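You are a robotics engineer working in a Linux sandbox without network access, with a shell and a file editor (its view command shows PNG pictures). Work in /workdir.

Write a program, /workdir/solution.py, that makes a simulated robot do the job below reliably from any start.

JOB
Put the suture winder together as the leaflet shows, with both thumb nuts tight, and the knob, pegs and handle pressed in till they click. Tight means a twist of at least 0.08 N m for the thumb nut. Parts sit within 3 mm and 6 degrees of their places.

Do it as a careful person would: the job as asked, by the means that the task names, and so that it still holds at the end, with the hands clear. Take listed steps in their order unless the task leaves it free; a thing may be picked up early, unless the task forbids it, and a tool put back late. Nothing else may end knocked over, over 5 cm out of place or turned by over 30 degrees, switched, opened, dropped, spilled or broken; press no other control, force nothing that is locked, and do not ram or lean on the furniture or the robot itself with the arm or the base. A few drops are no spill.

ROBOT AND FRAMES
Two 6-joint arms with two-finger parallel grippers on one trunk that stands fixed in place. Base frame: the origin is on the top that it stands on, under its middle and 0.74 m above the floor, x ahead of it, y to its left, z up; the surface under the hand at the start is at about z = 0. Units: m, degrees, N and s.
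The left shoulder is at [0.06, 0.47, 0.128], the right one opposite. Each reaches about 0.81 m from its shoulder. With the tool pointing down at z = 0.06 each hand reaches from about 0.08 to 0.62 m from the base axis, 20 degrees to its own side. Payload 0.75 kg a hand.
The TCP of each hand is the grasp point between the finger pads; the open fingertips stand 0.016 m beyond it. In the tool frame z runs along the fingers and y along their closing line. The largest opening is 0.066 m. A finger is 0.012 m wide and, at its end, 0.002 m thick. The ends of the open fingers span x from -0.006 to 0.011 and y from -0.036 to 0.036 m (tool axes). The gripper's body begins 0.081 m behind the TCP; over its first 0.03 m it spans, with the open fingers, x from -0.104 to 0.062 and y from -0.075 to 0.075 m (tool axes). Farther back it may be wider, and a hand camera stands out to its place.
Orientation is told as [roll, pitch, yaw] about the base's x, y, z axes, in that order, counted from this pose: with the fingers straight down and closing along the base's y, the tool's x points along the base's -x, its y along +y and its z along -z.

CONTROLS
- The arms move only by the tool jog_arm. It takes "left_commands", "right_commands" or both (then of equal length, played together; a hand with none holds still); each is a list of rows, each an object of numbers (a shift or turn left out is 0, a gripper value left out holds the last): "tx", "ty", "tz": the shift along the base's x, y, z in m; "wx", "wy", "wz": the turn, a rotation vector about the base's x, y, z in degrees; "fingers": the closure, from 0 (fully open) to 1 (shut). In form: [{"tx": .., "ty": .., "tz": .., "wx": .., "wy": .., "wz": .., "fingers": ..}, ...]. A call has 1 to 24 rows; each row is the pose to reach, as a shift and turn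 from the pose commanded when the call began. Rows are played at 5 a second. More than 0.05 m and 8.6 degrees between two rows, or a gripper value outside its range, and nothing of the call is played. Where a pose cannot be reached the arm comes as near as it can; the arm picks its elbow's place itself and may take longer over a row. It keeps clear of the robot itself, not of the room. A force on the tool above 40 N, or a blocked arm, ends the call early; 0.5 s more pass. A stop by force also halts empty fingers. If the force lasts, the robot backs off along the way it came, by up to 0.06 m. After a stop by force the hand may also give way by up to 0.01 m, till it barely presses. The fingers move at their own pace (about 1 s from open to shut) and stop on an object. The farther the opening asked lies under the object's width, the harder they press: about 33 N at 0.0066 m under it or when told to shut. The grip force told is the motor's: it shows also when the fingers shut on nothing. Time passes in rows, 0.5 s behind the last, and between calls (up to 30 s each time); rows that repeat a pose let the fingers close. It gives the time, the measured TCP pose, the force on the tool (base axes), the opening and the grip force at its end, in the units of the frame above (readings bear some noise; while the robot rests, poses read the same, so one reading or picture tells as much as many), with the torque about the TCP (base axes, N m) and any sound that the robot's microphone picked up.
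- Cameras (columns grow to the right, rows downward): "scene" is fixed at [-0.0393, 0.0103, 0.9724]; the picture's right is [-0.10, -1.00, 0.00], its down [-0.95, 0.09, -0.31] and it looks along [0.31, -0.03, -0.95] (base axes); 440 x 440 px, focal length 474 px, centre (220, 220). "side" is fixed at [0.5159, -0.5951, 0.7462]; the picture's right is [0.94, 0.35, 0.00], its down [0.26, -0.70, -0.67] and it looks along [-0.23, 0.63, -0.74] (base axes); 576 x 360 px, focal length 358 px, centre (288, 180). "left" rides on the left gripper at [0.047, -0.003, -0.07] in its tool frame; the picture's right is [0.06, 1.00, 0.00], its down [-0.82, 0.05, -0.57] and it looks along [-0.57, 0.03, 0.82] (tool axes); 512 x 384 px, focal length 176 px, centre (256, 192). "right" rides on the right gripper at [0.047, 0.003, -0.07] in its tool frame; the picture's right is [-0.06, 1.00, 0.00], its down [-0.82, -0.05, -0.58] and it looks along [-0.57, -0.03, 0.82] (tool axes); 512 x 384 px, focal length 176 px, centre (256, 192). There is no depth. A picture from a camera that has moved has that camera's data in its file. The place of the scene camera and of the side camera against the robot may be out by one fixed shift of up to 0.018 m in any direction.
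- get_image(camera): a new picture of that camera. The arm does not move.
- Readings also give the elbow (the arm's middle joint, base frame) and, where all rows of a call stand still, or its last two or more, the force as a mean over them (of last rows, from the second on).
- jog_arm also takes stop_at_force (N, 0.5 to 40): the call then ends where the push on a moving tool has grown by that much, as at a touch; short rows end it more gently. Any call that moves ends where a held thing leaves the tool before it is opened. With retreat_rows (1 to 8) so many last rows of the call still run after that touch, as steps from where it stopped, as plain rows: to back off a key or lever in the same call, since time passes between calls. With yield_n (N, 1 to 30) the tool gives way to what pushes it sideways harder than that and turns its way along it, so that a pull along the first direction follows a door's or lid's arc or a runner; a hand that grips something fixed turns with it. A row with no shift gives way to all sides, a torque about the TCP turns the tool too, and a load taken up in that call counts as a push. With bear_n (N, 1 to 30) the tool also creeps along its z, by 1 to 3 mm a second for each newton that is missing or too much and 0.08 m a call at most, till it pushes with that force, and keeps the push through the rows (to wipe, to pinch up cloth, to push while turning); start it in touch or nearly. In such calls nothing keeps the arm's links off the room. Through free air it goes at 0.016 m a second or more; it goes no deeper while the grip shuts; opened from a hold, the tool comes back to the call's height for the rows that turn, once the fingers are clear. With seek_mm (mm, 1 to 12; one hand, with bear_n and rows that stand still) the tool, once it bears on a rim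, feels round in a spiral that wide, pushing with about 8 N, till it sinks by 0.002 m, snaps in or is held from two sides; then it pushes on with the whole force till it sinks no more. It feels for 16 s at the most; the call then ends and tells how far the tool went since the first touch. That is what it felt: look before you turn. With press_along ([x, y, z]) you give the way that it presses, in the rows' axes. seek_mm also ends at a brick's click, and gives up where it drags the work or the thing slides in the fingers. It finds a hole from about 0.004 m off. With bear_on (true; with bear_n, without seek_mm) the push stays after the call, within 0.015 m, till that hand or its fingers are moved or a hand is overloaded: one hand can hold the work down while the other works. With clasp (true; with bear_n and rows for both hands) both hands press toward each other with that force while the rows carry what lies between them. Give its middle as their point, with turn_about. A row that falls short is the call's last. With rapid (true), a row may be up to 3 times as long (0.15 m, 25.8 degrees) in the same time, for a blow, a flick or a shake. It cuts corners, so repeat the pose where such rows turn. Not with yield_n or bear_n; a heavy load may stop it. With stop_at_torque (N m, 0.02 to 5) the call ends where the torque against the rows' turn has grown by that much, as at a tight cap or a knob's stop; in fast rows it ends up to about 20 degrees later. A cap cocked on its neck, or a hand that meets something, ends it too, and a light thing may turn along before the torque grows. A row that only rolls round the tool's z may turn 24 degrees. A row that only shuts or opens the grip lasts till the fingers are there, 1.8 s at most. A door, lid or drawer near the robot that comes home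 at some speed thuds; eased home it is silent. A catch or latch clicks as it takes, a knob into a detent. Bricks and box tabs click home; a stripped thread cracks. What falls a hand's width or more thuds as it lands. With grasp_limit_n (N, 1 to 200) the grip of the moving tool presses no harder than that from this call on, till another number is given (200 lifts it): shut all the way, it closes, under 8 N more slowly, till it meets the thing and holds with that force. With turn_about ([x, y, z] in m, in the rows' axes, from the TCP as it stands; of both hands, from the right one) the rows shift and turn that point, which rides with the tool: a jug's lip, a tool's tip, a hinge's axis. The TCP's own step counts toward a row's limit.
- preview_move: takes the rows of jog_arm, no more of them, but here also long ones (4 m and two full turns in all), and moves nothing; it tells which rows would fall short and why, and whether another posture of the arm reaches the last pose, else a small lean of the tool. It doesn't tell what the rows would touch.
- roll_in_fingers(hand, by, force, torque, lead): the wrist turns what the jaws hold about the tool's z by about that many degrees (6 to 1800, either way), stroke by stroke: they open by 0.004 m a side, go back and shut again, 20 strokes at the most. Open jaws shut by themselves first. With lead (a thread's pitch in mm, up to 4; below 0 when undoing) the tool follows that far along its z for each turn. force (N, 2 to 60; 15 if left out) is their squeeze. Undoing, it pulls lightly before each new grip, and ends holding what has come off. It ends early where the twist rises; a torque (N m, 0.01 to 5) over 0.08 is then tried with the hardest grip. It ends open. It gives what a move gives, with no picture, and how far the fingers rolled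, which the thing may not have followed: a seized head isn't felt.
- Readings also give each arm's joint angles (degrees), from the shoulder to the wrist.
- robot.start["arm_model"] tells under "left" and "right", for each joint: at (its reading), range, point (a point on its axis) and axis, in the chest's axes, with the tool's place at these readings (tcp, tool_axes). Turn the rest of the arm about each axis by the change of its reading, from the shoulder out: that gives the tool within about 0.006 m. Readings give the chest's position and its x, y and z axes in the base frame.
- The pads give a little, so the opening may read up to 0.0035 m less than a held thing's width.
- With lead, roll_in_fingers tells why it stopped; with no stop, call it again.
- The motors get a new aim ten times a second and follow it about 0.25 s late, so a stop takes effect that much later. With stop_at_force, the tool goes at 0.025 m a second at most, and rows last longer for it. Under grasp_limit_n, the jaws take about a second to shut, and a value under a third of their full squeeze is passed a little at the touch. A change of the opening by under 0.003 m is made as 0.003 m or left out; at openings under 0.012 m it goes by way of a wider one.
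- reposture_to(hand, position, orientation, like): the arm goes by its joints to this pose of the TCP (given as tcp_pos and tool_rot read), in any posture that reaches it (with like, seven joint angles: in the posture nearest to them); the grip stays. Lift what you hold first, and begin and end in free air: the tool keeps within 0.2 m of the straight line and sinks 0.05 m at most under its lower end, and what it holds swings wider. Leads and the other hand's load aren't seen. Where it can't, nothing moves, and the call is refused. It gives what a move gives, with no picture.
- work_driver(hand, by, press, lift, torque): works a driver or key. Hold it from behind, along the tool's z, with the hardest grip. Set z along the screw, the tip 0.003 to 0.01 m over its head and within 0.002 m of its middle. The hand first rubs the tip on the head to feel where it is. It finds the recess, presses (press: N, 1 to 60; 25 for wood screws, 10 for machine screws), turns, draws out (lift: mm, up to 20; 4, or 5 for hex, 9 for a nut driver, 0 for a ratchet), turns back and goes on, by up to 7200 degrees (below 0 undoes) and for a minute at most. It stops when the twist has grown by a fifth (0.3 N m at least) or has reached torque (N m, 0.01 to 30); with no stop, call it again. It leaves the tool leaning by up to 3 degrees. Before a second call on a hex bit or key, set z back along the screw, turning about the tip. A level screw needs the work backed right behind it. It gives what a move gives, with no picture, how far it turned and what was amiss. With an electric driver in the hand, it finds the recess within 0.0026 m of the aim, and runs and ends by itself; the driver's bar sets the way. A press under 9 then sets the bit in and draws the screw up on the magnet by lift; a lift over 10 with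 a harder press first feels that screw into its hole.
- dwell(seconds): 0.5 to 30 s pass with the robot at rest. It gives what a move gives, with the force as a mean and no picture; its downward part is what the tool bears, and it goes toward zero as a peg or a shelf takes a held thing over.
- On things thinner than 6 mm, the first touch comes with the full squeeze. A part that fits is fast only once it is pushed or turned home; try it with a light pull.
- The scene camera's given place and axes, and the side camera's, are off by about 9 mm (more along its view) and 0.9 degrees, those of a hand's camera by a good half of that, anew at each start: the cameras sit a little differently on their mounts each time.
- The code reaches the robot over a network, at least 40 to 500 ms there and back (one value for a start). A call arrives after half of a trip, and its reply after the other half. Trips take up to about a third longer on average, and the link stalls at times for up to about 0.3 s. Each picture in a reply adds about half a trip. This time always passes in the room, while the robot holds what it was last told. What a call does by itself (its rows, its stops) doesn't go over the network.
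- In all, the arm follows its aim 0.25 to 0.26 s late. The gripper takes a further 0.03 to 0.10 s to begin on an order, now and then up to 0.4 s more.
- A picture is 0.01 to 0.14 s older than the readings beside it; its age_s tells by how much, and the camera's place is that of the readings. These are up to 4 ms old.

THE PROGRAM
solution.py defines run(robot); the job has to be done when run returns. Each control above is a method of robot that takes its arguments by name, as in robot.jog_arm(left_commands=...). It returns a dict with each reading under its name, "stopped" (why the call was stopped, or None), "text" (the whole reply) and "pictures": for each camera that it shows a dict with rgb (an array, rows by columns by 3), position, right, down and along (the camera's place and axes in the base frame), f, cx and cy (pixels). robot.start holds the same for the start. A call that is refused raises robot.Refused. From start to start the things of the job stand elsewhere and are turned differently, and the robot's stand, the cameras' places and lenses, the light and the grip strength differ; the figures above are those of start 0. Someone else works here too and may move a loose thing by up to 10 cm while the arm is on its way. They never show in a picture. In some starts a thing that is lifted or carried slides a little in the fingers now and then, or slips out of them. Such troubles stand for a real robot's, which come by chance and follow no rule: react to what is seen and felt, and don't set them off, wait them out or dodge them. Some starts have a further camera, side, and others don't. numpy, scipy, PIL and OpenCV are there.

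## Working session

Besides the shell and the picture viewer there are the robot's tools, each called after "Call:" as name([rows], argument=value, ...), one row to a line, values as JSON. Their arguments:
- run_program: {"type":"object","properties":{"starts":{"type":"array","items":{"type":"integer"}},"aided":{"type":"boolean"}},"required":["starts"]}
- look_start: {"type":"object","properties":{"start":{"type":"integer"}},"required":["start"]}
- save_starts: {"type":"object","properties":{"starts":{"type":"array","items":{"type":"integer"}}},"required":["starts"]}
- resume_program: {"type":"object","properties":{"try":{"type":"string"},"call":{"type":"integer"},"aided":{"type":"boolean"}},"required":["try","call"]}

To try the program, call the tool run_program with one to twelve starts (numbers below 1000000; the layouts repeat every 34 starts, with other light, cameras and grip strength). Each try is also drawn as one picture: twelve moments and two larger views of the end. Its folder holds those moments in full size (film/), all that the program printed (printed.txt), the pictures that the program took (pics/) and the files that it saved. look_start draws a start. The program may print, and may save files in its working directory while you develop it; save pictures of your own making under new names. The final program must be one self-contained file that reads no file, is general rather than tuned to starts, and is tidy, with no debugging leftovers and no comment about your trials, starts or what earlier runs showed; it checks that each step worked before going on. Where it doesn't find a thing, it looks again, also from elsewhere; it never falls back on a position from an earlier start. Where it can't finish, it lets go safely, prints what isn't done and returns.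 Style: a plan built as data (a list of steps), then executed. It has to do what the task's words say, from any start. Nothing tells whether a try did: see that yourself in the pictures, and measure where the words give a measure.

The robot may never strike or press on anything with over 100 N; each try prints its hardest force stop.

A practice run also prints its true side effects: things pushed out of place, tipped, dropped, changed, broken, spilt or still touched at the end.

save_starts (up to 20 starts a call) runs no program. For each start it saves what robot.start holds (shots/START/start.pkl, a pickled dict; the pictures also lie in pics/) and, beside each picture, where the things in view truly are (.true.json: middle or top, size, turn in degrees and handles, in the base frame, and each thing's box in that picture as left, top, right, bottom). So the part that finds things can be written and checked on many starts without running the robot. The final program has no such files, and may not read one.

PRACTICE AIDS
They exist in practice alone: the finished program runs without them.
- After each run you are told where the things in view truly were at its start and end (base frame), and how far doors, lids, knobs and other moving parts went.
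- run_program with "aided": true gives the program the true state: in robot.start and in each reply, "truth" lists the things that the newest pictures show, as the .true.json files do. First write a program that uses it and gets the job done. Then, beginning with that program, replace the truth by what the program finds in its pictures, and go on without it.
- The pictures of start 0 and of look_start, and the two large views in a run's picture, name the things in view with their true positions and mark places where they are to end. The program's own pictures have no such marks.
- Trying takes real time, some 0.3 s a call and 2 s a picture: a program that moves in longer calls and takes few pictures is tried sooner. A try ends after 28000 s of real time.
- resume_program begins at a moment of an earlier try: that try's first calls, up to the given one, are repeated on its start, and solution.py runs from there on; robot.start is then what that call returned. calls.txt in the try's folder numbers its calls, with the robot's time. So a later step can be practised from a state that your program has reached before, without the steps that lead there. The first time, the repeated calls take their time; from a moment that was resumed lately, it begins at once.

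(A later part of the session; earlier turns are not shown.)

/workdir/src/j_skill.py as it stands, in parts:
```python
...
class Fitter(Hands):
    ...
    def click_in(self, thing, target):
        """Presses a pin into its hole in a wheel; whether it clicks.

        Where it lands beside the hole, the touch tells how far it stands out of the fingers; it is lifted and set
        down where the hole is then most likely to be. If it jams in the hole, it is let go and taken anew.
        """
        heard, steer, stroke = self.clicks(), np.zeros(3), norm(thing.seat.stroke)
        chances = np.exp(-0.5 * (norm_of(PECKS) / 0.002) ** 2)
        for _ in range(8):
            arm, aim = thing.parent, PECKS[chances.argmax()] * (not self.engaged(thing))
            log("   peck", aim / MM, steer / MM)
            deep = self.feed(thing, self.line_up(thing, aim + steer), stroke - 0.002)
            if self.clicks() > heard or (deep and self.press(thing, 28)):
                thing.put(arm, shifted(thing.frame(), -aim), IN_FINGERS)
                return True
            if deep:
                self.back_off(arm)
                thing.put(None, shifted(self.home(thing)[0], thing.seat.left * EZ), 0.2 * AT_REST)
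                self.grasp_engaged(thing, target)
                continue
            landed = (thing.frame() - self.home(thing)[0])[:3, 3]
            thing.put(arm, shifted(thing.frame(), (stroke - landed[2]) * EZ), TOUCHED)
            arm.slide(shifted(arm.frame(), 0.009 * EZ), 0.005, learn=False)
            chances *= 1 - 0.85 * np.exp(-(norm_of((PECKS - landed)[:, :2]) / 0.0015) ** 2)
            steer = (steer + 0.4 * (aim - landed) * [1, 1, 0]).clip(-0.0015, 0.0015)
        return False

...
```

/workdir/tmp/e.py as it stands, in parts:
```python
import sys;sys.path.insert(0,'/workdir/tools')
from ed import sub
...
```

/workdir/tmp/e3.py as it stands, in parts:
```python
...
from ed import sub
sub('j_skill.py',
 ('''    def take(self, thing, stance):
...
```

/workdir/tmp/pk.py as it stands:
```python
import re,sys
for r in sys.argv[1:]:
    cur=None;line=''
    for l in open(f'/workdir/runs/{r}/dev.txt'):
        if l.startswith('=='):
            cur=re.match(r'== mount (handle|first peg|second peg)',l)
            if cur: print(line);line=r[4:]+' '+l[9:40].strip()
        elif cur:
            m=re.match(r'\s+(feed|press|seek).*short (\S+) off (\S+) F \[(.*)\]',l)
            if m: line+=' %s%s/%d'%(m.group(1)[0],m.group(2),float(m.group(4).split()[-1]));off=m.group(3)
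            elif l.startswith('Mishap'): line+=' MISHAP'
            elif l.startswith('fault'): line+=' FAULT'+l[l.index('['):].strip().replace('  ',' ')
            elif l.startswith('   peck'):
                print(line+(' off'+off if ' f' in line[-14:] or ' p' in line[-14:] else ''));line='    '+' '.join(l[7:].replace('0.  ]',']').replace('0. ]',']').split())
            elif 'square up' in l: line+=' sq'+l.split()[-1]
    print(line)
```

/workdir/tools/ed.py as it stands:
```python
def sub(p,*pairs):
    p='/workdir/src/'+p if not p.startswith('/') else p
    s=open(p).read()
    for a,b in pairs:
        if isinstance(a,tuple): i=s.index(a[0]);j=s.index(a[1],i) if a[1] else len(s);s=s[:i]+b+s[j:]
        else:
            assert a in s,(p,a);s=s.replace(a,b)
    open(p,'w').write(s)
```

Call:
run_program(starts=[1,2,3,7,8,42])

```text
start 1: the program ran to its end; ended at 437 s after 257 calls; force stops 0; side effects: none; picture: runs/039_start1/film.png
truly, at the start (base frame, m): winder base middle [0.351, 0.006, 0.04], turned -98.0 degrees; yellow line reel middle [0.41, 0.369, 0.055], turned -49.0 degrees; reel axle middle [0.319, 0.392, 0.022], turned -169.0 degrees; guide roller middle [0.217, 0.171, 0.01], turned 59.0 degrees; winding wheel middle [0.122, 0.062, 0.014], turned 81.0 degrees; crank wheel middle [0.046, -0.157, 0.014], turned -132.0 degrees; axle knob middle [0.323, 0.317, 0.022], turned -178.0 degrees; thumb nut middle [0.175, -0.241, 0.006], turned -93.0 degrees; thumb nut middle [0.328, -0.405, 0.006], turned -163.0 degrees; winding peg middle [0.346, -0.204, 0.038], turned -107.0 degrees; winding peg middle [0.334, -0.247, 0.038], turned -107.0 degrees; crank handle middle [0.156, -0.147, 0.008], turned -154.0 degrees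; peg block middle [0.333, -0.247, 0.009], turned -107.0 degrees; spool rest middle [0.37, 0.368, 0.017], turned -88.0 degrees; leaflet middle [0.583, 0.008, 0.133], turned -91.0 degrees
truly, at the end (base frame, m): winder base middle [0.351, 0.006, 0.04], turned -98.0 degrees; yellow line reel middle [0.41, 0.369, 0.055], turned -49.0 degrees; reel axle middle [0.319, 0.392, 0.022], turned -169.0 degrees; guide roller middle [0.217, 0.171, 0.01], turned 59.0 degrees; winding wheel middle [0.313, -0.018, 0.032], turned -96.0 degrees; crank wheel middle [0.351, -0.086, 0.032], turned -99.0 degrees; axle knob middle [0.323, 0.317, 0.022], turned -178.0 degrees; thumb nut middle [0.175, -0.241, 0.006], turned -93.0 degrees; thumb nut middle [0.328, -0.405, 0.006], turned -163.0 degrees; winding peg middle [0.309, -0.046, 0.053], turned -49.0 degrees; winding peg middle [0.316, 0.01, 0.053], turned 109.0 degrees; crank handle middle [0.346, -0.111, 0.043], turned -68.0 degrees; spool rest middle [0.37, 0.368, 0.017], turned -88.0 degrees; peg block middle [0.331, -0.248, 0.009], turned -107.0 degrees
calls 257 shots 74 real 320 cpu 69

start 2: the program ran to its end; ended at 511 s after 264 calls; force stops 0; side effects: none; picture: runs/039_start2/film.png
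truly, at the start (base frame, m): winder base middle [0.314, -0.003, 0.04], turned -86.0 degrees; yellow line reel middle [0.328, 0.254, 0.055], turned -48.0 degrees; reel axle middle [0.237, 0.275, 0.022], turned -168.0 degrees; guide roller middle [0.155, 0.317, 0.01], turned 47.0 degrees; winding wheel middle [0.374, -0.419, 0.014], turned -110.0 degrees; crank wheel middle [0.063, -0.12, 0.014], turned -155.0 degrees; axle knob middle [0.242, 0.201, 0.022], turned -177.0 degrees; thumb nut middle [0.129, -0.252, 0.006], turned 11.0 degrees; thumb nut middle [0.581, -0.297, 0.006], turned -111.0 degrees; winding peg middle [0.41, -0.215, 0.038], turned -92.0 degrees; winding peg middle [0.408, -0.26, 0.038], turned -92.0 degrees; crank handle middle [0.218, -0.219, 0.008], turned -113.0 degrees; spool rest middle [0.288, 0.252, 0.017], turned -87.0 degrees; leaflet middle [0.532, 0.105, 0.133], turned -91.0 degrees; peg block middle [0.408, -0.26, 0.009], turned -92.0 degrees
truly, at the end (base frame, m): winder base middle [0.314, -0.003, 0.04], turned -86.0 degrees; yellow line reel middle [0.328, 0.254, 0.055], turned -48.0 degrees; reel axle middle [0.237, 0.275, 0.022], turned -168.0 degrees; guide roller middle [0.155, 0.317, 0.01], turned 47.0 degrees; winding wheel middle [0.281, -0.036, 0.032], turned 95.0 degrees; crank wheel middle [0.333, -0.094, 0.032], turned -85.0 degrees; axle knob middle [0.242, 0.201, 0.022], turned -177.0 degrees; thumb nut middle [0.129, -0.252, 0.006], turned 11.0 degrees; thumb nut middle [0.581, -0.297, 0.006], turned -111.0 degrees; winding peg middle [0.278, -0.007, 0.052], turned -83.0 degrees; winding peg middle [0.284, -0.065, 0.052], turned -49.0 degrees; crank handle middle [0.335, -0.119, 0.043], turned -159.0 degrees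; spool rest middle [0.288, 0.252, 0.017], turned -87.0 degrees; peg block middle [0.405, -0.261, 0.009], turned -91.0 degrees
calls 264 shots 72 real 298 cpu 37

start 3: the program ran to its end; ended at 492 s after 299 calls; force stops 0; side effects: none; picture: runs/039_start3/film.png
truly, at the start (base frame, m): winder base middle [0.345, 0.009, 0.04], turned -85.0 degrees; yellow line reel middle [0.428, 0.32, 0.055], turned -55.0 degrees; reel axle middle [0.339, 0.351, 0.022], turned -175.0 degrees; guide roller middle [0.198, -0.123, 0.01], turned 66.0 degrees; winding wheel middle [0.453, -0.228, 0.014], turned -114.0 degrees; crank wheel middle [0.497, -0.383, 0.014], turned -15.0 degrees; axle knob middle [0.336, 0.277, 0.022], turned 176.0 degrees; thumb nut middle [0.118, -0.277, 0.006], turned -16.0 degrees; thumb nut middle [0.342, -0.224, 0.006], turned 110.0 degrees; winding peg middle [0.217, -0.191, 0.038], turned -63.0 degrees; winding peg middle [0.237, -0.231, 0.038], turned -63.0 degrees; crank handle middle [0.386, -0.359, 0.008], turned -80.0 degrees; peg block middle [0.237, -0.231, 0.009], turned -63.0 degrees; leaflet middle [0.633, -0.008, 0.133], turned -89.0 degrees; spool rest middle [0.388, 0.322, 0.017], turned -94.0 degrees
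truly, at the end (base frame, m): winder base middle [0.345, 0.009, 0.04], turned -85.0 degrees; yellow line reel middle [0.428, 0.32, 0.055], turned -55.0 degrees; reel axle middle [0.339, 0.351, 0.022], turned -175.0 degrees; guide roller middle [0.198, -0.123, 0.01], turned 66.0 degrees; winding wheel middle [0.313, -0.023, 0.032], turned 95.0 degrees; crank wheel middle [0.366, -0.081, 0.032], turned -85.0 degrees; axle knob middle [0.336, 0.277, 0.022], turned 176.0 degrees; thumb nut middle [0.118, -0.277, 0.006], turned -16.0 degrees; thumb nut middle [0.342, -0.224, 0.006], turned 110.0 degrees; winding peg middle [0.316, -0.052, 0.052], turned 146.0 degrees; winding peg middle [0.311, 0.005, 0.052], turned -2.0 degrees; crank handle middle [0.368, -0.106, 0.043], turned -75.0 degrees; spool rest middle [0.388, 0.322, 0.017], turned -94.0 degrees; peg block middle [0.237, -0.232, 0.009], turned -63.0 degrees
calls 299 shots 83 real 345 cpu 75

start 7: the program ran to its end; ended at 612 s after 333 calls; force stops 0; side effects: none; picture: runs/039_start7/film.png
truly, at the start (base frame, m): winder base middle [0.233, 0.009, 0.04], turned 169.0 degrees; yellow line reel middle [0.291, 0.284, 0.055], turned -31.0 degrees; reel axle middle [0.198, 0.277, 0.022], turned -151.0 degrees; guide roller middle [0.424, -0.024, 0.01], turned -88.0 degrees; winding wheel middle [0.564, -0.346, 0.014], turned 60.0 degrees; crank wheel middle [0.385, -0.425, 0.014], turned 135.0 degrees; axle knob middle [0.225, 0.207, 0.022], turned -160.0 degrees; thumb nut middle [0.275, -0.21, 0.006], turned 160.0 degrees; thumb nut middle [0.287, -0.159, 0.006], turned -104.0 degrees; winding peg middle [0.369, -0.172, 0.038], turned -79.0 degrees; winding peg middle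 [0.377, -0.216, 0.038], turned -79.0 degrees; crank handle middle [0.207, -0.279, 0.008], turned -136.0 degrees; peg block middle [0.377, -0.216, 0.009], turned -79.0 degrees; spool rest middle [0.254, 0.27, 0.017], turned -70.0 degrees; leaflet middle [0.611, -0.026, 0.133], turned -95.0 degrees
truly, at the end (base frame, m): winder base middle [0.233, 0.009, 0.04], turned 169.0 degrees; yellow line reel middle [0.291, 0.284, 0.055], turned -31.0 degrees; reel axle middle [0.198, 0.277, 0.022], turned -151.0 degrees; guide roller middle [0.424, -0.024, 0.01], turned -88.0 degrees; winding wheel middle [0.211, 0.049, 0.032], turned -7.0 degrees; crank wheel middle [0.141, 0.015, 0.032], turned 167.0 degrees; axle knob middle [0.225, 0.207, 0.022], turned -160.0 degrees; thumb nut middle [0.275, -0.21, 0.006], turned 160.0 degrees; thumb nut middle [0.287, -0.159, 0.006], turned -104.0 degrees; winding peg middle [0.181, 0.052, 0.052], turned -115.0 degrees; winding peg middle [0.24, 0.046, 0.053], turned 156.0 degrees; crank handle middle [0.116, 0.021, 0.043], turned -25.0 degrees; spool rest middle [0.254, 0.27, 0.017], turned -70.0 degrees; peg block middle [0.376, -0.215, 0.009], turned -80.0 degrees
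calls 333 shots 86 real 360 cpu 42

start 8: the program ran to its end; ended at 1103 s after 675 calls; force stops 0; side effects: none; picture: runs/039_start8/film.png
truly, at the start (base frame, m): winder base middle [0.366, -0.032, 0.04], turned -89.0 degrees; yellow line reel middle [0.387, 0.235, 0.055], turned -62.0 degrees; reel axle middle [0.304, 0.278, 0.022], turned 178.0 degrees; guide roller middle [0.494, -0.061, 0.01], turned -45.0 degrees; winding wheel middle [0.441, -0.246, 0.014], turned -90.0 degrees; crank wheel middle [0.335, -0.284, 0.014], turned -68.0 degrees; axle knob middle [0.291, 0.204, 0.022], turned 169.0 degrees; thumb nut middle [0.148, -0.068, 0.006], turned -96.0 degrees; thumb nut middle [0.224, -0.106, 0.006], turned 72.0 degrees; winding peg middle [0.235, -0.216, 0.038], turned -102.0 degrees; winding peg middle [0.226, -0.26, 0.038], turned -102.0 degrees; crank handle middle [0.556, -0.414, 0.008], turned -30.0 degrees; spool rest middle [0.348, 0.243, 0.017], turned -101.0 degrees; peg block middle [0.226, -0.26, 0.009], turned -102.0 degrees; leaflet middle [0.633, -0.068, 0.133], turned -91.0 degrees
truly, at the end (base frame, m): winder base middle [0.366, -0.032, 0.04], turned -89.0 degrees; yellow line reel middle [0.387, 0.235, 0.055], turned -62.0 degrees; reel axle middle [0.304, 0.278, 0.022], turned 178.0 degrees; guide roller middle [0.494, -0.061, 0.01], turned -45.0 degrees; winding wheel middle [0.332, -0.062, 0.032], turned -91.0 degrees; crank wheel middle [0.379, -0.124, 0.032], turned -92.0 degrees; axle knob middle [0.291, 0.204, 0.022], turned 169.0 degrees; thumb nut middle [0.148, -0.068, 0.006], turned -96.0 degrees; thumb nut middle [0.224, -0.106, 0.006], turned 72.0 degrees; winding peg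 middle [0.331, -0.091, 0.052], turned 148.0 degrees; winding peg middle [0.332, -0.034, 0.052], turned 119.0 degrees; crank handle middle [0.379, -0.149, 0.043], turned -29.0 degrees; peg block middle [0.226, -0.26, 0.009], turned -102.0 degrees; spool rest middle [0.348, 0.243, 0.017], turned -101.0 degrees
Mishap with the handle: the handle doesn't click.
Mishap with the handle: the handle doesn't click.
Mishap with the handle: the handle doesn't click.
Mishap with the handle: the handle doesn't click.
calls 675 shots 183 real 637 cpu 99

start 42: the program ran to its end; ended at 887 s after 518 calls; force stops 0; side effects: none; picture: runs/039_start42/film.png
truly, at the start (base frame, m): winder base middle [0.366, -0.032, 0.04], turned -89.0 degrees; yellow line reel middle [0.387, 0.235, 0.055], turned -62.0 degrees; reel axle middle [0.304, 0.278, 0.022], turned 178.0 degrees; guide roller middle [0.494, -0.061, 0.01], turned -45.0 degrees; winding wheel middle [0.441, -0.246, 0.014], turned -90.0 degrees; crank wheel middle [0.335, -0.284, 0.014], turned -68.0 degrees; axle knob middle [0.291, 0.204, 0.022], turned 169.0 degrees; thumb nut middle [0.148, -0.068, 0.006], turned -96.0 degrees; thumb nut middle [0.224, -0.106, 0.006], turned 72.0 degrees; winding peg middle [0.235, -0.216, 0.038], turned -102.0 degrees; winding peg middle [0.226, -0.26, 0.038], turned -102.0 degrees; crank handle middle [0.556, -0.414, 0.008], turned -30.0 degrees; peg block middle [0.226, -0.26, 0.009], turned -102.0 degrees; spool rest middle [0.348, 0.243, 0.017], turned -101.0 degrees; leaflet middle [0.633, -0.068, 0.133], turned -91.0 degrees
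truly, at the end (base frame, m): winder base middle [0.366, -0.032, 0.04], turned -89.0 degrees; yellow line reel middle [0.387, 0.235, 0.055], turned -62.0 degrees; reel axle middle [0.304, 0.278, 0.022], turned 178.0 degrees; guide roller middle [0.494, -0.061, 0.01], turned -45.0 degrees; winding wheel middle [0.331, -0.063, 0.032], turned -84.0 degrees; crank wheel middle [0.379, -0.124, 0.032], turned -86.0 degrees; axle knob middle [0.291, 0.204, 0.022], turned 169.0 degrees; thumb nut middle [0.148, -0.068, 0.006], turned -96.0 degrees; thumb nut middle [0.224, -0.106, 0.006], turned 72.0 degrees; winding peg middle [0.329, -0.034, 0.052], turned 4.0 degrees; winding peg middle [0.334, -0.092, 0.052], turned 141.0 degrees; crank handle middle [0.381, -0.149, 0.043], turned -20.0 degrees; peg block middle [0.225, -0.26, 0.009], turned -102.0 degrees; spool rest middle [0.348, 0.243, 0.017], turned -101.0 degrees
Mishap with the handle: the handle isn't where it was seen.
Mishap with the first peg: the first peg doesn't click.
Mishap with the first peg: the first peg doesn't click.
Mishap with the first peg: the first peg doesn't click.
Mishap with the first peg: the first peg doesn't click.
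calls 518 shots 151 real 567 cpu 81
```

```bash
cd /workdir && python3 tmp/pk.py 039_start8 | cut -c1-100 | head -19; python3 tmp/pk.py 039_start42 | grep -A17 "first peg" | cut -c1-100;  python3 tmp/pk.py 039_start42 | tail -9| cut -c1-130; python3 tmp/pk.py 039_start1 | cut -c1-130; grep -B6 -A3 "isn't where" runs/039_start42/dev.txt | cut -c1-120
```

```text
start8 handle call 120 shot 40 t 227 r
    [0. 0. 0.] [0. 0. 0.] FAULT[ 1.5 -2.6 0. ] 0 f9.3/6 f9.1/10 off0.9
    [-1. -0.5 ] [-0.32 -0.14 ] f9.4/6 f9.4/10 off0.8
    [-0.5 -1.5 ] [-0.51 -0.56 ] f9.6/7 f9.7/10 off1.6
    [-2. -0.5 ] [-0.78 -0.51 ] f9.5/6 f9.5/11 off1.6
    [0.5 2.5 ] [-0.92 -0.77 ] f9.8/8 f9.7/14 off2.8
    [ 2. -1. 0.] [-0.89 -0.87 ] f9.7/7 f9.6/9 f9.7/12 off1.9
    [-1.5 -2. ] [-0.66 -0.78 ] f9.7/7 f9.8/8 f9.8/12 off2.1
    [2.5 1. ] [-0.77 -0.85 ] f9.8/4 f9.8/8 f9.8/11 MISHAP
    [0. 0. 0.] [0. 0. 0.] f9.4/9 f9.4/12 off1.8
    [-0.5 -0.5 ] [-0.29 -0.62 ] f10.1/7 f10.0/8 f10.0/11 off0.8
    [-1. -1. 0.] [-0.67 -1.03 ] f9.5/6 f9.5/10 off0.9
    [-2. 0.5 ] [-1.02 -1.03 ] f10.1/7 f10.0/9 f9.9/13 off2.6
    [ 2. -1. 0.] [-0.81 -1.16 ] f10.1/8 f10.0/9 f9.9/13 off2.7
    [-2. -1. 0.] [-0.98 -1.18 ] f9.9/8 f9.9/10 off3.3
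    [-1. 2. 0.] [-0.52 -1.02 ] f9.7/7 f9.7/11 off2.2
    [ 0.5 -2.5 ] [-0.32 -0.9 ] f10.2/6 f10.2/11 MISHAP
    [0. 0. 0.] [0. 0. 0.] f8.0/4 f8.2/7 f8.1/13 off2.9
start42 first peg call 160 shot 51 t 33
    [0. 0. 0.] [0. 0. 0.] FAULT[ 2.35 -0.85 0. ] 0 f10.9/6 f10.6/12 off1.4
    [-0.5 -0.5 ] [-0.46 -0.34 ] f9.6/11 f9.4/12 off0.3
    [ 1. -1.5 ] [-0.57 -0.5 ] f9.9/5 f9.7/14 off2.2
    [-1.5 1. ] [-0.73 -0.41 ] f9.5/8 f9.3/14 off2.4
    [-1.5 -1.5 ] [-0.8 -0.85 ] f10.2/13 f9.9/14 off1.8
    [-0.5 -2.5 ] [-0.78 -1.13 ] f10.4/12 f10.2/14 off3.0
    [2.5 0. ] [-0.86 -0.98 ] f9.6/13 f9.5/16 off1.8
    [0.5 2.5 ] [-0.6 -1.04 ] f9.6/13 f9.4/13 MISHAP
    [0. 0. 0.] [0. 0. 0.] f11.7/7 f11.8/11 off0.9
    [-0.5 -1. ] [-0.18 -0.32 ] f9.1/16 f9.0/16 off1.6
    [-1.5 0. ] [-0.49 -0.09 ] f10.9/12 off1.9
    [ 2. -0.5 ] [-0.33 -0.21 ] f9.9/8 f9.9/15 off3.1
    [-0.5 2. ] [-0.77 -0.5 ] f9.7/14 f9.6/16 off2.3
    [-1.5 -1.5 ] [-0.76 -0.56 ] f8.8/4 f8.7/12 off2.6
    [ 1.5 -0.5 ] [-0.66 -0.33 ] f10.8/7 f10.7/13 off1.6
    [1.5 2. ] [-0.58 -0.14 ] f10.5/13 f10.4/17 MISHAP
    [0. 0. 0.] [0. 0. 0.] f10.0/15 f9.9/14 off1.0
    [-0.5 2.5 ] [-0.43 -0.49 ] f10.0/14 f10.1/6 f9.8/16 off3.4
    [-2.5 -0.5 ] [-0.63 -0.81 ] f10.4/5 f10.2/16 MISHAP
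    [0. 0. 0.] [0. 0. 0.] f10.8/13 off1.1
    [ 0. -1. 0.] [ 0.01 -0.39 ] f9.5/3 f7.1/7 f5.4/6 f4.8/7 f4.3/9 p4.2/4 p4.1/10 p3.4/11 p2.4/11 p-0.9/13 sq9.04
start42 second peg call 464 shot 135 t
    [0. 0. 0.] [0. 0. 0.] FAULT[-1.85 -1.68 0. ] 2 f8.0/13 off1.3
    [ 0. -1. 0.] [-0.1 -0.5 ] f9.8/10 f9.7/16 off1.0
    [-1.5 0. ] [-0.2 -0.52 ] f9.8/8 f9.7/11 off1.8
    [2. 0. 0.] [-0.11 -0.25 ] f7.2/6 f5.1/6 f4.3/8 f3.5/10 p3.1/11 p2.5/9 p0.5/10 p-1.5/10 sq-6.65

start1 handle call 120 shot 36 t 223 r
    [0. 0. 0.] [0. 0. 0.] FAULT[0. 0. 0.] 0 f6.3/4 f0.3/4 FAULT[]
    [0. 0. 0.] [0. 0. 0.] f1.9/8 f1.6/13 p1.5/11 p1.4/14 p0.7/16 sq0.14
start1 first peg call 161 shot 48 t 30
    [0. 0. 0.] [0. 0. 0.] FAULT[ 3.38 -0.9  0. ] 0 f9.5/11 f9.3/14 off1.6
    [ 0. -0.5 ] [ 0.09 -0.65 ] f9.4/3 f9.3/12 off1.3
    [-1. -0.5 ] [-0.4 -0.68 ] f8.2/4 f4.7/8 f3.4/11 f3.3/11 p3.2/12 p2.3/10 p-0.3/11 sq3.6
start1 second peg call 211 shot 62 t 3
    [0. 0. 0.] [0. 0. 0.] FAULT[0. 0. 0.] 0 f7.9/6 f6.1/8 f4.8/8 f4.3/9 f2.4/14 f2.4/10 FAULT[]
    [0. 0. 0.] [0. 0. 0.] f2.0/11 f1.0/13 p0.4/7 p-1.5/6 sq-2.37
   holes 0.0
find handle 1 [(1.91,[565,-411,7])]
  twins [1.61, 1.32]
   plan 6.09 right detour
   reach ((0.0), (0.0)) []
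   ends [0.   0.04] 0.0
Mishap with the handle: the handle isn't where it was seen.
   holes 0.0
find handle 1 [(1.81,[520,-442,8]),(1.77,[521,-442,8]),(1.31,[528,-433,8])]
  twins [1.8, 1.3]
```

```bash
cd /workdir && sed -i 's/        for _ in range(8):\n            arm, aim/XX/' src/j_skill.py && python3 - <<'E'
import sys;sys.path.insert(0,'/workdir/tools')
from ed import sub
sub('j_skill.py',("        for _ in range(8):\n            arm, aim","        for _ in range(14):\n            arm, aim"))
E
echo '{}' > dev/faults.txt; python3 tools/build.py | tail -1; rm -rf tmp/src_039; cp -r src tmp/src_039
```

```text
undefined set() lines 2626
```

Call:
run_program(starts=[58,59,61,62,63,64,65,66,67,68,69,70])

```text
start 58: the program ran to its end; ended at 1100 s after 589 calls; force stops 0; side effects: none; picture: runs/040_start58/film.png
truly, at the start (base frame, m): winder base middle [0.322, 0.03, 0.04], turned -95.0 degrees; yellow line reel middle [0.404, 0.354, 0.055], turned -36.0 degrees; reel axle middle [0.31, 0.355, 0.022], turned -156.0 degrees; guide roller middle [0.187, 0.091, 0.01], turned 10.0 degrees; winding wheel middle [0.43, -0.292, 0.014], turned -98.0 degrees; crank wheel middle [0.09, -0.287, 0.014], turned -100.0 degrees; axle knob middle [0.33, 0.284, 0.022], turned -165.0 degrees; thumb nut middle [0.447, -0.019, 0.006], turned -122.0 degrees; thumb nut middle [0.124, 0.024, 0.006], turned 56.0 degrees; winding peg middle [0.283, -0.241, 0.038], turned -90.0 degrees; winding peg middle [0.282, -0.286, 0.038], turned -90.0 degrees; crank handle middle [0.251, -0.182, 0.008], turned 10.0 degrees; spool rest middle [0.365, 0.344, 0.017], turned -75.0 degrees; leaflet middle [0.582, 0.035, 0.133], turned -90.0 degrees;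 peg block middle [0.282, -0.286, 0.009], turned -90.0 degrees
truly, at the end (base frame, m): winder base middle [0.322, 0.03, 0.04], turned -95.0 degrees; yellow line reel middle [0.355, 0.114, 0.061], turned -5.0 degrees; reel axle middle [0.354, 0.116, 0.066], turned -5.0 degrees; guide roller middle [0.272, 0.123, 0.062], turned 54.0 degrees; winding wheel middle [0.284, 0.003, 0.032], turned 83.0 degrees; crank wheel middle [0.325, -0.063, 0.032], turned -97.0 degrees; axle knob middle [0.352, 0.087, 0.066], turned 175.0 degrees; thumb nut middle [0.284, 0.003, 0.053], turned -60.0 degrees; thumb nut middle [0.325, -0.063, 0.053], turned 121.0 degrees; winding peg middle [0.287, 0.031, 0.053], turned -35.0 degrees; winding peg middle [0.28, -0.026, 0.052], turned -86.0 degrees; crank handle middle [0.322, -0.088, 0.043], turned -80.0 degrees; spool rest middle [0.365, 0.344, 0.017], turned -75.0 degrees; peg block middle [0.282, -0.287, 0.009], turned -90.0 degrees
calls 589 shots 126 real 762 cpu 92

start 59: the program ran to its end; ended at 1022 s after 572 calls; force stops 0; side effects: none; picture: runs/040_start59/film.png
truly, at the start (base frame, m): winder base middle [0.232, 0.014, 0.04], turned 91.0 degrees; yellow line reel middle [0.46, 0.266, 0.055], turned -57.0 degrees; reel axle middle [0.373, 0.3, 0.022], turned -177.0 degrees; guide roller middle [0.297, 0.394, 0.01], turned -11.0 degrees; winding wheel middle [0.547, -0.25, 0.014], turned -15.0 degrees; crank wheel middle [0.382, -0.418, 0.014], turned 68.0 degrees; axle knob middle [0.368, 0.226, 0.022], turned 174.0 degrees; thumb nut middle [0.357, 0.031, 0.006], turned 155.0 degrees; thumb nut middle [0.451, -0.063, 0.006], turned 143.0 degrees; winding peg middle [0.381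, -0.164, 0.038], turned -74.0 degrees; winding peg middle [0.393, -0.207, 0.038], turned -74.0 degrees; crank handle middle [0.244, -0.305, 0.008], turned -100.0 degrees; peg block middle [0.393, -0.207, 0.009], turned -74.0 degrees; spool rest middle [0.421, 0.27, 0.017], turned -96.0 degrees; leaflet middle [0.632, 0.034, 0.133], turned -90.0 degrees
truly, at the end (base frame, m): winder base middle [0.232, 0.014, 0.04], turned 91.0 degrees; yellow line reel middle [0.207, -0.073, 0.061], turned 1.0 degrees; reel axle middle [0.208, -0.075, 0.066], turned 1.0 degrees; guide roller middle [0.292, -0.073, 0.062], turned 90.0 degrees; winding wheel middle [0.267, 0.045, 0.032], turned 90.0 degrees; crank wheel middle [0.219, 0.107, 0.032], turned 89.0 degrees; axle knob middle [0.208, -0.045, 0.066], turned 1.0 degrees; thumb nut middle [0.219, 0.107, 0.053], turned -128.0 degrees; thumb nut middle [0.267, 0.045, 0.053], turned 158.0 degrees; winding peg middle [0.266, 0.074, 0.053], turned -102.0 degrees; crank handle middle [0.219, 0.132, 0.043], turned -96.0 degrees; spool rest middle [0.421, 0.27, 0.017], turned -96.0 degrees; peg block middle [0.393, -0.208, 0.009], turned -73.0 degrees
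calls 572 shots 121 real 694 cpu 70

start 61: the program ran to its end; ended at 1020 s after 588 calls; force stops 0; side effects: none; picture: runs/040_start61/film.png
truly, at the start (base frame, m): winder base middle [0.358, -0.015, 0.04], turned -90.0 degrees; yellow line reel middle [0.423, 0.269, 0.055], turned -80.0 degrees; reel axle middle [0.357, 0.335, 0.022], turned 160.0 degrees; guide roller middle [0.165, 0.218, 0.01], turned -25.0 degrees; winding wheel middle [0.556, -0.252, 0.014], turned -68.0 degrees; crank wheel middle [0.509, -0.459, 0.014], turned -126.0 degrees; axle knob middle [0.322, 0.27, 0.022], turned 151.0 degrees; thumb nut middle [0.21, 0.082, 0.006], turned 91.0 degrees; thumb nut middle [0.274, -0.358, 0.006], turned -72.0 degrees; winding peg middle [0.223, -0.188, 0.038], turned -88.0 degrees; winding peg middle [0.224, -0.233, 0.038], turned -88.0 degrees; crank handle middle [0.414, -0.211, 0.008], turned 133.0 degrees; peg block middle [0.224, -0.233, 0.009], turned -88.0 degrees; leaflet middle [0.625, 0.032, 0.133], turned -92.0 degrees; spool rest middle [0.388, 0.289, 0.017], turned -119.0 degrees
truly, at the end (base frame, m): winder base middle [0.358, -0.015, 0.04], turned -90.0 degrees; yellow line reel middle [0.384, 0.071, 0.061], turned 0.0 degrees; reel axle middle [0.383, 0.073, 0.066], turned 0.0 degrees; guide roller middle [0.3, 0.072, 0.062], turned -115.0 degrees; winding wheel middle [0.323, -0.045, 0.032], turned 89.0 degrees; crank wheel middle [0.37, -0.107, 0.032], turned -90.0 degrees; axle knob middle [0.383, 0.044, 0.066], turned 0.0 degrees; thumb nut middle [0.37, -0.107, 0.053], turned -17.0 degrees; thumb nut middle [0.323, -0.045, 0.053], turned -161.0 degrees; winding peg middle [0.323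, -0.015, 0.052], turned -63.0 degrees; winding peg middle [0.323, -0.074, 0.052], turned -50.0 degrees; crank handle middle [0.37, -0.132, 0.043], turned -74.0 degrees; spool rest middle [0.39, 0.288, 0.017], turned -119.0 degrees; peg block middle [0.224, -0.234, 0.009], turned -87.0 degrees
calls 588 shots 129 real 692 cpu 81

start 62: the program ran to its end; ended at 1096 s after 621 calls; force stops 0; side effects: none; picture: runs/040_start62/film.png
truly, at the start (base frame, m): winder base middle [0.377, 0.001, 0.04], turned -87.0 degrees; yellow line reel middle [0.434, 0.263, 0.055], turned -50.0 degrees; reel axle middle [0.343, 0.286, 0.022], turned -170.0 degrees; guide roller middle [0.271, 0.186, 0.01], turned -5.0 degrees; winding wheel middle [0.179, -0.088, 0.014], turned -22.0 degrees; crank wheel middle [0.619, -0.274, 0.014], turned 96.0 degrees; axle knob middle [0.346, 0.212, 0.022], turned -179.0 degrees; thumb nut middle [0.274, -0.247, 0.006], turned -117.0 degrees; thumb nut middle [0.307, -0.186, 0.006], turned -49.0 degrees; winding peg middle [0.363, -0.25, 0.038], turned -96.0 degrees; winding peg middle [0.358, -0.294, 0.038], turned -96.0 degrees; crank handle middle [0.229, -0.28, 0.008], turned 19.0 degrees; spool rest middle [0.394, 0.262, 0.017], turned -89.0 degrees; peg block middle [0.358, -0.294, 0.009], turned -96.0 degrees; leaflet middle [0.61, -0.003, 0.133], turned -89.0 degrees
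truly, at the end (base frame, m): winder base middle [0.377, 0.001, 0.04], turned -87.0 degrees; yellow line reel middle [0.398, 0.089, 0.061], turned 3.0 degrees; reel axle middle [0.397, 0.09, 0.066], turned 3.0 degrees; guide roller middle [0.314, 0.085, 0.062], turned 78.0 degrees; winding wheel middle [0.344, -0.031, 0.032], turned -87.0 degrees; crank wheel middle [0.395, -0.09, 0.032], turned -84.0 degrees; axle knob middle [0.399, 0.061, 0.066], turned -177.0 degrees; thumb nut middle [0.394, -0.091, 0.053], turned 120.0 degrees; thumb nut middle [0.344, -0.031, 0.053], turned -162.0 degrees; winding peg middle [0.345, -0.059, 0.052], turned -26.0 degrees; winding peg middle [0.342, -0.002, 0.052], turned 112.0 degrees; crank handle middle [0.397, -0.115, 0.043], turned -51.0 degrees; peg block middle [0.356, -0.294, 0.009], turned -96.0 degrees; spool rest middle [0.395, 0.262, 0.017], turned -88.0 degrees
calls 621 shots 137 real 763 cpu 62

start 63: the program ran to its end; ended at 1061 s after 636 calls; force stops 0; side effects: none; picture: runs/040_start63/film.png
truly, at the start (base frame, m): winder base middle [0.271, -0.034, 0.04], turned 100.0 degrees; yellow line reel middle [0.436, 0.278, 0.055], turned -79.0 degrees; reel axle middle [0.368, 0.342, 0.022], turned 161.0 degrees; guide roller middle [0.176, 0.276, 0.01], turned -39.0 degrees; winding wheel middle [0.453, -0.187, 0.014], turned 144.0 degrees; crank wheel middle [0.503, -0.427, 0.014], turned -52.0 degrees; axle knob middle [0.335, 0.276, 0.022], turned 152.0 degrees; thumb nut middle [0.409, -0.38, 0.006], turned -67.0 degrees; thumb nut middle [0.376, -0.283, 0.006], turned 52.0 degrees; winding peg middle [0.298, -0.284, 0.038], turned -86.0 degrees; winding peg middle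 [0.301, -0.329, 0.038], turned -86.0 degrees; crank handle middle [0.21, -0.309, 0.008], turned -123.0 degrees; leaflet middle [0.632, -0.038, 0.133], turned -90.0 degrees; spool rest middle [0.401, 0.296, 0.017], turned -118.0 degrees; peg block middle [0.301, -0.329, 0.009], turned -86.0 degrees
truly, at the end (base frame, m): winder base middle [0.271, -0.034, 0.04], turned 100.0 degrees; yellow line reel middle [0.262, -0.124, 0.061], turned -170.0 degrees; reel axle middle [0.262, -0.126, 0.066], turned 10.0 degrees; guide roller middle [0.344, -0.111, 0.062], turned 111.0 degrees; winding wheel middle [0.3, 0.001, 0.032], turned -81.0 degrees; crank wheel middle [0.243, 0.054, 0.032], turned 101.0 degrees; axle knob middle [0.256, -0.097, 0.066], turned 10.0 degrees; thumb nut middle [0.243, 0.055, 0.053], turned -117.0 degrees; thumb nut middle [0.3, 0.002, 0.053], turned -165.0 degrees; winding peg middle [0.295, 0.03, 0.052], turned 171.0 degrees; winding peg middle [0.304, -0.028, 0.052], turned 127.0 degrees; crank handle middle [0.238, 0.079, 0.043], turned -94.0 degrees; peg block middle [0.301, -0.329, 0.009], turned -85.0 degrees; spool rest middle [0.401, 0.296, 0.017], turned -118.0 degrees
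calls 636 shots 132 real 762 cpu 77

start 64: the program ran to its end; ended at 992 s after 623 calls; force stops 1, the hardest at 40 N; side effects: none; picture: runs/040_start64/film.png
truly, at the start (base frame, m): winder base middle [0.41, -0.027, 0.04], turned -93.0 degrees; yellow line reel middle [0.383, 0.281, 0.055], turned -81.0 degrees; reel axle middle [0.318, 0.348, 0.022], turned 159.0 degrees; guide roller middle [0.255, 0.154, 0.01], turned 98.0 degrees; winding wheel middle [0.138, -0.088, 0.014], turned -30.0 degrees; crank wheel middle [0.08, -0.272, 0.014], turned -9.0 degrees; axle knob middle [0.282, 0.282, 0.022], turned 150.0 degrees; thumb nut middle [0.231, 0.062, 0.006], turned 139.0 degrees; thumb nut middle [0.33, -0.228, 0.006], turned 54.0 degrees; winding peg middle [0.41, -0.224, 0.038], turned -104.0 degrees; winding peg middle [0.399, -0.267, 0.038], turned -104.0 degrees; crank handle middle [0.235, -0.283, 0.008], turned 159.0 degrees; peg block middle [0.399, -0.267, 0.009], turned -104.0 degrees; spool rest middle [0.348, 0.301, 0.017], turned -120.0 degrees; leaflet middle [0.635, -0.002, 0.133], turned -90.0 degrees
truly, at the end (base frame, m): winder base middle [0.41, -0.027, 0.04], turned -93.0 degrees; yellow line reel middle [0.44, 0.058, 0.061], turned -3.0 degrees; reel axle middle [0.439, 0.061, 0.066], turned -3.0 degrees; guide roller middle [0.356, 0.064, 0.062], turned -15.0 degrees; winding wheel middle [0.373, -0.055, 0.032], turned -94.0 degrees; crank wheel middle [0.417, -0.121, 0.032], turned -97.0 degrees; axle knob middle [0.438, 0.032, 0.066], turned 177.0 degrees; thumb nut middle [0.417, -0.12, 0.053], turned 107.0 degrees; thumb nut middle [0.373, -0.056, 0.053], turned -170.0 degrees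; winding peg middle [0.371, -0.084, 0.052], turned -93.0 degrees; winding peg middle [0.375, -0.026, 0.052], turned -72.0 degrees; crank handle middle [0.414, -0.145, 0.043], turned -68.0 degrees; spool rest middle [0.347, 0.301, 0.017], turned -120.0 degrees; peg block middle [0.397, -0.268, 0.009], turned -103.0 degrees
calls 623 shots 138 real 744 cpu 60

start 65: the program ran to its end; ended at 1095 s after 632 calls; force stops 0; side effects: none; picture: runs/040_start65/film.png
truly, at the start (base frame, m): winder base middle [0.244, 0.061, 0.04], turned -179.0 degrees; yellow line reel middle [0.412, 0.287, 0.055], turned -45.0 degrees; reel axle middle [0.32, 0.303, 0.022], turned -165.0 degrees; guide roller middle [0.123, 0.193, 0.01], turned 172.0 degrees; winding wheel middle [0.114, -0.192, 0.014], turned -99.0 degrees; crank wheel middle [0.569, -0.337, 0.014], turned -89.0 degrees; axle knob middle [0.329, 0.229, 0.022], turned -174.0 degrees; thumb nut middle [0.228, -0.433, 0.006], turned -74.0 degrees; thumb nut middle [0.229, -0.283, 0.006], turned 141.0 degrees; winding peg middle [0.347, -0.208, 0.038], turned -73.0 degrees; winding peg middle [0.36, -0.251, 0.038], turned -73.0 degrees; crank handle middle [0.239, -0.198, 0.008], turned -76.0 degrees; leaflet middle [0.602, -0.027, 0.133], turned -86.0 degrees; peg block middle [0.36, -0.251, 0.009], turned -73.0 degrees; spool rest middle [0.372, 0.283, 0.017], turned -84.0 degrees
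truly, at the end (base frame, m): winder base middle [0.244, 0.061, 0.04], turned -179.0 degrees; yellow line reel middle [0.331, 0.037, 0.061], turned 91.0 degrees; reel axle middle [0.334, 0.036, 0.066], turned -89.0 degrees; guide roller middle [0.332, 0.119, 0.062], turned 153.0 degrees; winding wheel middle [0.213, 0.095, 0.032], turned 1.0 degrees; crank wheel middle [0.152, 0.048, 0.032], turned -179.0 degrees; axle knob middle [0.304, 0.036, 0.066], turned -89.0 degrees; thumb nut middle [0.213, 0.095, 0.053], turned 75.0 degrees; thumb nut middle [0.152, 0.048, 0.053], turned 15.0 degrees; winding peg middle [0.184, 0.095, 0.052], turned 103.0 degrees; winding peg middle [0.242, 0.095, 0.052], turned -120.0 degrees; crank handle middle [0.127, 0.048, 0.043], turned -11.0 degrees; spool rest middle [0.371, 0.283, 0.017], turned -84.0 degrees; peg block middle [0.359, -0.253, 0.009], turned -74.0 degrees
Mishap with the crank wheel: the fingers didn't shut squarely on the crank wheel.
Mishap with the second nut: the second nut isn't where it was seen.
calls 632 shots 133 real 750 cpu 71

start 66: the program ran to its end; ended at 967 s after 529 calls; force stops 0; side effects: none; picture: runs/040_start66/film.png
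truly, at the start (base frame, m): winder base middle [0.358, -0.002, 0.04], turned -94.0 degrees; yellow line reel middle [0.428, 0.259, 0.055], turned -61.0 degrees; reel axle middle [0.344, 0.3, 0.022], turned 179.0 degrees; guide roller middle [0.254, 0.196, 0.01], turned 73.0 degrees; winding wheel middle [0.16, -0.045, 0.014], turned 66.0 degrees; crank wheel middle [0.194, -0.243, 0.014], turned -167.0 degrees; axle knob middle [0.332, 0.226, 0.022], turned 170.0 degrees; thumb nut middle [0.493, -0.181, 0.006], turned -133.0 degrees; thumb nut middle [0.481, -0.275, 0.006], turned 7.0 degrees; winding peg middle [0.302, -0.23, 0.038], turned -104.0 degrees; winding peg middle [0.291, -0.274, 0.038], turned -104.0 degrees; crank handle middle [0.494, -0.446, 0.008], turned 146.0 degrees; spool rest middle [0.388, 0.266, 0.017], turned -100.0 degrees; peg block middle [0.291, -0.274, 0.009], turned -104.0 degrees; leaflet middle [0.632, -0.015, 0.133], turned -90.0 degrees
truly, at the end (base frame, m): winder base middle [0.358, -0.002, 0.04], turned -94.0 degrees; yellow line reel middle [0.391, 0.082, 0.061], turned -5.0 degrees; reel axle middle [0.39, 0.084, 0.066], turned -4.0 degrees; guide roller middle [0.307, 0.089, 0.062], turned -50.0 degrees; winding wheel middle [0.321, -0.03, 0.032], turned -94.0 degrees; crank wheel middle [0.364, -0.095, 0.032], turned -91.0 degrees; axle knob middle [0.387, 0.055, 0.066], turned 164.0 degrees; thumb nut middle [0.321, -0.03, 0.053], turned -112.0 degrees; thumb nut middle [0.363, -0.095, 0.053], turned 19.0 degrees; winding peg middle [0.323, -0.001, 0.053], turned -56.0 degrees; winding peg middle [0.32, -0.059, 0.052], turned -84.0 degrees; crank handle middle [0.363, -0.12, 0.043], turned -77.0 degrees; peg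 block middle [0.29, -0.275, 0.009], turned -104.0 degrees; spool rest middle [0.388, 0.266, 0.017], turned -100.0 degrees
calls 529 shots 119 real 664 cpu 55

start 67: the program ran to its end; ended at 952 s after 552 calls; force stops 0; side effects: none; picture: runs/040_start67/film.png
truly, at the start (base frame, m): winder base middle [0.374, -0.018, 0.04], turned -75.0 degrees; yellow line reel middle [0.415, 0.301, 0.055], turned -34.0 degrees; reel axle middle [0.321, 0.299, 0.022], turned -154.0 degrees; guide roller middle [0.117, 0.009, 0.01], turned 109.0 degrees; winding wheel middle [0.43, -0.243, 0.014], turned -90.0 degrees; crank wheel middle [0.423, -0.342, 0.014], turned -98.0 degrees; axle knob middle [0.345, 0.228, 0.022], turned -163.0 degrees; thumb nut middle [0.501, -0.305, 0.006], turned 166.0 degrees; thumb nut middle [0.15, -0.139, 0.006], turned -7.0 degrees; winding peg middle [0.293, -0.273, 0.038], turned -77.0 degrees; winding peg middle [0.303, -0.317, 0.038], turned -77.0 degrees; crank handle middle [0.559, -0.341, 0.008], turned 20.0 degrees; peg block middle [0.303, -0.317, 0.009], turned -77.0 degrees; spool rest middle [0.377, 0.289, 0.017], turned -73.0 degrees; leaflet middle [0.63, -0.053, 0.133], turned -89.0 degrees
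truly, at the end (base frame, m): winder base middle [0.374, -0.018, 0.04], turned -75.0 degrees; yellow line reel middle [0.377, 0.072, 0.061], turned 15.0 degrees; reel axle middle [0.375, 0.074, 0.066], turned 15.0 degrees; guide roller middle [0.295, 0.051, 0.062], turned -97.0 degrees; winding wheel middle [0.348, -0.057, 0.032], turned 106.0 degrees; crank wheel middle [0.409, -0.104, 0.032], turned -74.0 degrees; axle knob middle [0.383, 0.045, 0.066], turned 15.0 degrees; thumb nut middle [0.348, -0.056, 0.053], turned 135.0 degrees; thumb nut middle [0.41, -0.104, 0.053], turned 148.0 degrees; winding peg middle [0.34, -0.029, 0.053], turned 177.0 degrees; winding peg middle [0.356, -0.084, 0.052], turned 125.0 degrees; crank handle middle [0.416, -0.128, 0.043], turned -83.0 degrees; peg block middle [0.301, -0.319, 0.009], turned -77.0 degrees; spool rest middle [0.376, 0.29, 0.017], turned -72.0 degrees
calls 552 shots 121 real 642 cpu 50

start 68: the program ran to its end; ended at 1057 s after 645 calls; force stops 2, the hardest at 40 N; side effects: none; picture: runs/040_start68/film.png
truly, at the start (base frame, m): winder base middle [0.284, 0.02, 0.04], turned -157.0 degrees; yellow line reel middle [0.413, 0.284, 0.055], turned -42.0 degrees; reel axle middle [0.32, 0.295, 0.022], turned -162.0 degrees; guide roller middle [0.21, 0.256, 0.01], turned 73.0 degrees; winding wheel middle [0.402, -0.301, 0.014], turned -75.0 degrees; crank wheel middle [0.21, -0.365, 0.014], turned -91.0 degrees; axle knob middle [0.333, 0.221, 0.022], turned -171.0 degrees; thumb nut middle [0.139, -0.276, 0.006], turned 112.0 degrees; thumb nut middle [0.406, -0.205, 0.006], turned 65.0 degrees; winding peg middle [0.307, -0.191, 0.038], turned -93.0 degrees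; winding peg middle [0.304, -0.236, 0.038], turned -93.0 degrees; crank handle middle [0.226, -0.227, 0.008], turned 171.0 degrees; peg block middle [0.304, -0.236, 0.009], turned -93.0 degrees; leaflet middle [0.631, -0.013, 0.133], turned -90.0 degrees; spool rest middle [0.374, 0.277, 0.017], turned -81.0 degrees
truly, at the end (base frame, m): winder base middle [0.284, 0.02, 0.04], turned -157.0 degrees; yellow line reel middle [0.374, 0.03, 0.061], turned -67.0 degrees; reel axle middle [0.376, 0.032, 0.066], turned -67.0 degrees; guide roller middle [0.342, 0.108, 0.062], turned 67.0 degrees; winding wheel middle [0.242, 0.04, 0.032], turned -157.0 degrees; crank wheel middle [0.204, -0.027, 0.032], turned -159.0 degrees; axle knob middle [0.349, 0.02, 0.066], turned -67.0 degrees; thumb nut middle [0.204, -0.028, 0.053], turned -129.0 degrees; thumb nut middle [0.243, 0.04, 0.053], turned 162.0 degrees; winding peg middle [0.269, 0.051, 0.052], turned 155.0 degrees; winding peg middle [0.215, 0.029, 0.052], turned 11.0 degrees; crank handle middle [0.181, -0.036, 0.043], turned -149.0 degrees; spool rest middle [0.374, 0.277, 0.017], turned -81.0 degrees; peg block middle [0.304, -0.237, 0.009], turned -94.0 degrees
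Mishap with the knob: the knob doesn't click.
Mishap with the knob: the knob doesn't click.
Mishap with the knob: the knob doesn't click.
calls 645 shots 132 real 740 cpu 57

start 69: the program ran to its end; ended at 1024 s after 561 calls; force stops 0; side effects: none; picture: runs/040_start69/film.png
truly, at the start (base frame, m): winder base middle [0.351, 0.006, 0.04], turned -98.0 degrees; yellow line reel middle [0.41, 0.369, 0.055], turned -49.0 degrees; reel axle middle [0.319, 0.392, 0.022], turned -169.0 degrees; guide roller middle [0.217, 0.171, 0.01], turned 59.0 degrees; winding wheel middle [0.122, 0.062, 0.014], turned 81.0 degrees; crank wheel middle [0.046, -0.157, 0.014], turned -132.0 degrees; axle knob middle [0.323, 0.317, 0.022], turned -178.0 degrees; thumb nut middle [0.175, -0.241, 0.006], turned -93.0 degrees; thumb nut middle [0.328, -0.405, 0.006], turned -163.0 degrees; winding peg middle [0.346, -0.204, 0.038], turned -107.0 degrees; winding peg middle [0.334, -0.247, 0.038], turned -107.0 degrees; crank handle middle [0.156, -0.147, 0.008], turned -154.0 degrees; spool rest middle [0.37, 0.368, 0.017], turned -88.0 degrees; leaflet middle [0.583, 0.008, 0.133], turned -91.0 degrees; peg block middle [0.333, -0.247, 0.009], turned -107.0 degrees
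truly, at the end (base frame, m): winder base middle [0.351, 0.006, 0.04], turned -98.0 degrees; yellow line reel middle [0.387, 0.089, 0.061], turned 172.0 degrees; reel axle middle [0.388, 0.091, 0.066], turned 172.0 degrees; guide roller middle [0.306, 0.101, 0.062], turned -58.0 degrees; winding wheel middle [0.313, -0.019, 0.032], turned -100.0 degrees; crank wheel middle [0.351, -0.086, 0.032], turned -99.0 degrees; axle knob middle [0.384, 0.062, 0.066], turned -8.0 degrees; thumb nut middle [0.313, -0.018, 0.053], turned -173.0 degrees; thumb nut middle [0.351, -0.087, 0.053], turned -124.0 degrees; winding peg middle [0.317, 0.011, 0.053], turned -52.0 degrees; winding peg middle [0.308, -0.047, 0.052], turned -103.0 degrees; crank handle middle [0.347, -0.111, 0.043], turned -69.0 degrees; spool rest middle [0.371, 0.368, 0.017], turned -88.0 degrees; peg block middle [0.333, -0.247, 0.009], turned -106.0 degrees
Mishap with the crank wheel: the crank wheel isn't where it was seen.
calls 561 shots 126 real 734 cpu 80

start 70: the program ran to its end; ended at 1110 s after 552 calls; force stops 0; side effects: none; picture: runs/040_start70/film.png
truly, at the start (base frame, m): winder base middle [0.314, -0.003, 0.04], turned -86.0 degrees; yellow line reel middle [0.328, 0.254, 0.055], turned -48.0 degrees; reel axle middle [0.237, 0.275, 0.022], turned -168.0 degrees; guide roller middle [0.155, 0.317, 0.01], turned 47.0 degrees; winding wheel middle [0.374, -0.419, 0.014], turned -110.0 degrees; crank wheel middle [0.063, -0.12, 0.014], turned -155.0 degrees; axle knob middle [0.242, 0.2, 0.022], turned -177.0 degrees; thumb nut middle [0.129, -0.252, 0.006], turned 11.0 degrees; thumb nut middle [0.581, -0.297, 0.006], turned -111.0 degrees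; winding peg middle [0.41, -0.215, 0.038], turned -92.0 degrees; winding peg middle [0.408, -0.26, 0.038], turned -92.0 degrees; crank handle middle [0.218, -0.219, 0.008], turned -113.0 degrees; spool rest middle [0.288, 0.252, 0.017], turned -87.0 degrees; leaflet middle [0.532, 0.105, 0.133], turned -91.0 degrees; peg block middle [0.408, -0.26, 0.009], turned -92.0 degrees
truly, at the end (base frame, m): winder base middle [0.314, -0.003, 0.04], turned -86.0 degrees; yellow line reel middle [0.333, 0.085, 0.061], turned 5.0 degrees; reel axle middle [0.332, 0.087, 0.066], turned 4.0 degrees; guide roller middle [0.249, 0.08, 0.062], turned -68.0 degrees; winding wheel middle [0.281, -0.036, 0.032], turned -84.0 degrees; crank wheel middle [0.332, -0.095, 0.032], turned -85.0 degrees; axle knob middle [0.334, 0.057, 0.066], turned 4.0 degrees; thumb nut middle [0.332, -0.095, 0.053], turned -173.0 degrees; thumb nut middle [0.281, -0.036, 0.053], turned 24.0 degrees; winding peg middle [0.284, -0.064, 0.052], turned -105.0 degrees; winding peg middle [0.278, -0.007, 0.052], turned -63.0 degrees; crank handle middle [0.334, -0.12, 0.043], turned -72.0 degrees; peg block middle [0.406, -0.26, 0.009], turned -93.0 degrees; spool rest middle [0.287, 0.252, 0.017], turned -87.0 degrees
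Mishap with the crank wheel: the crank wheel isn't where it was seen.
calls 552 shots 119 real 717 cpu 55
```

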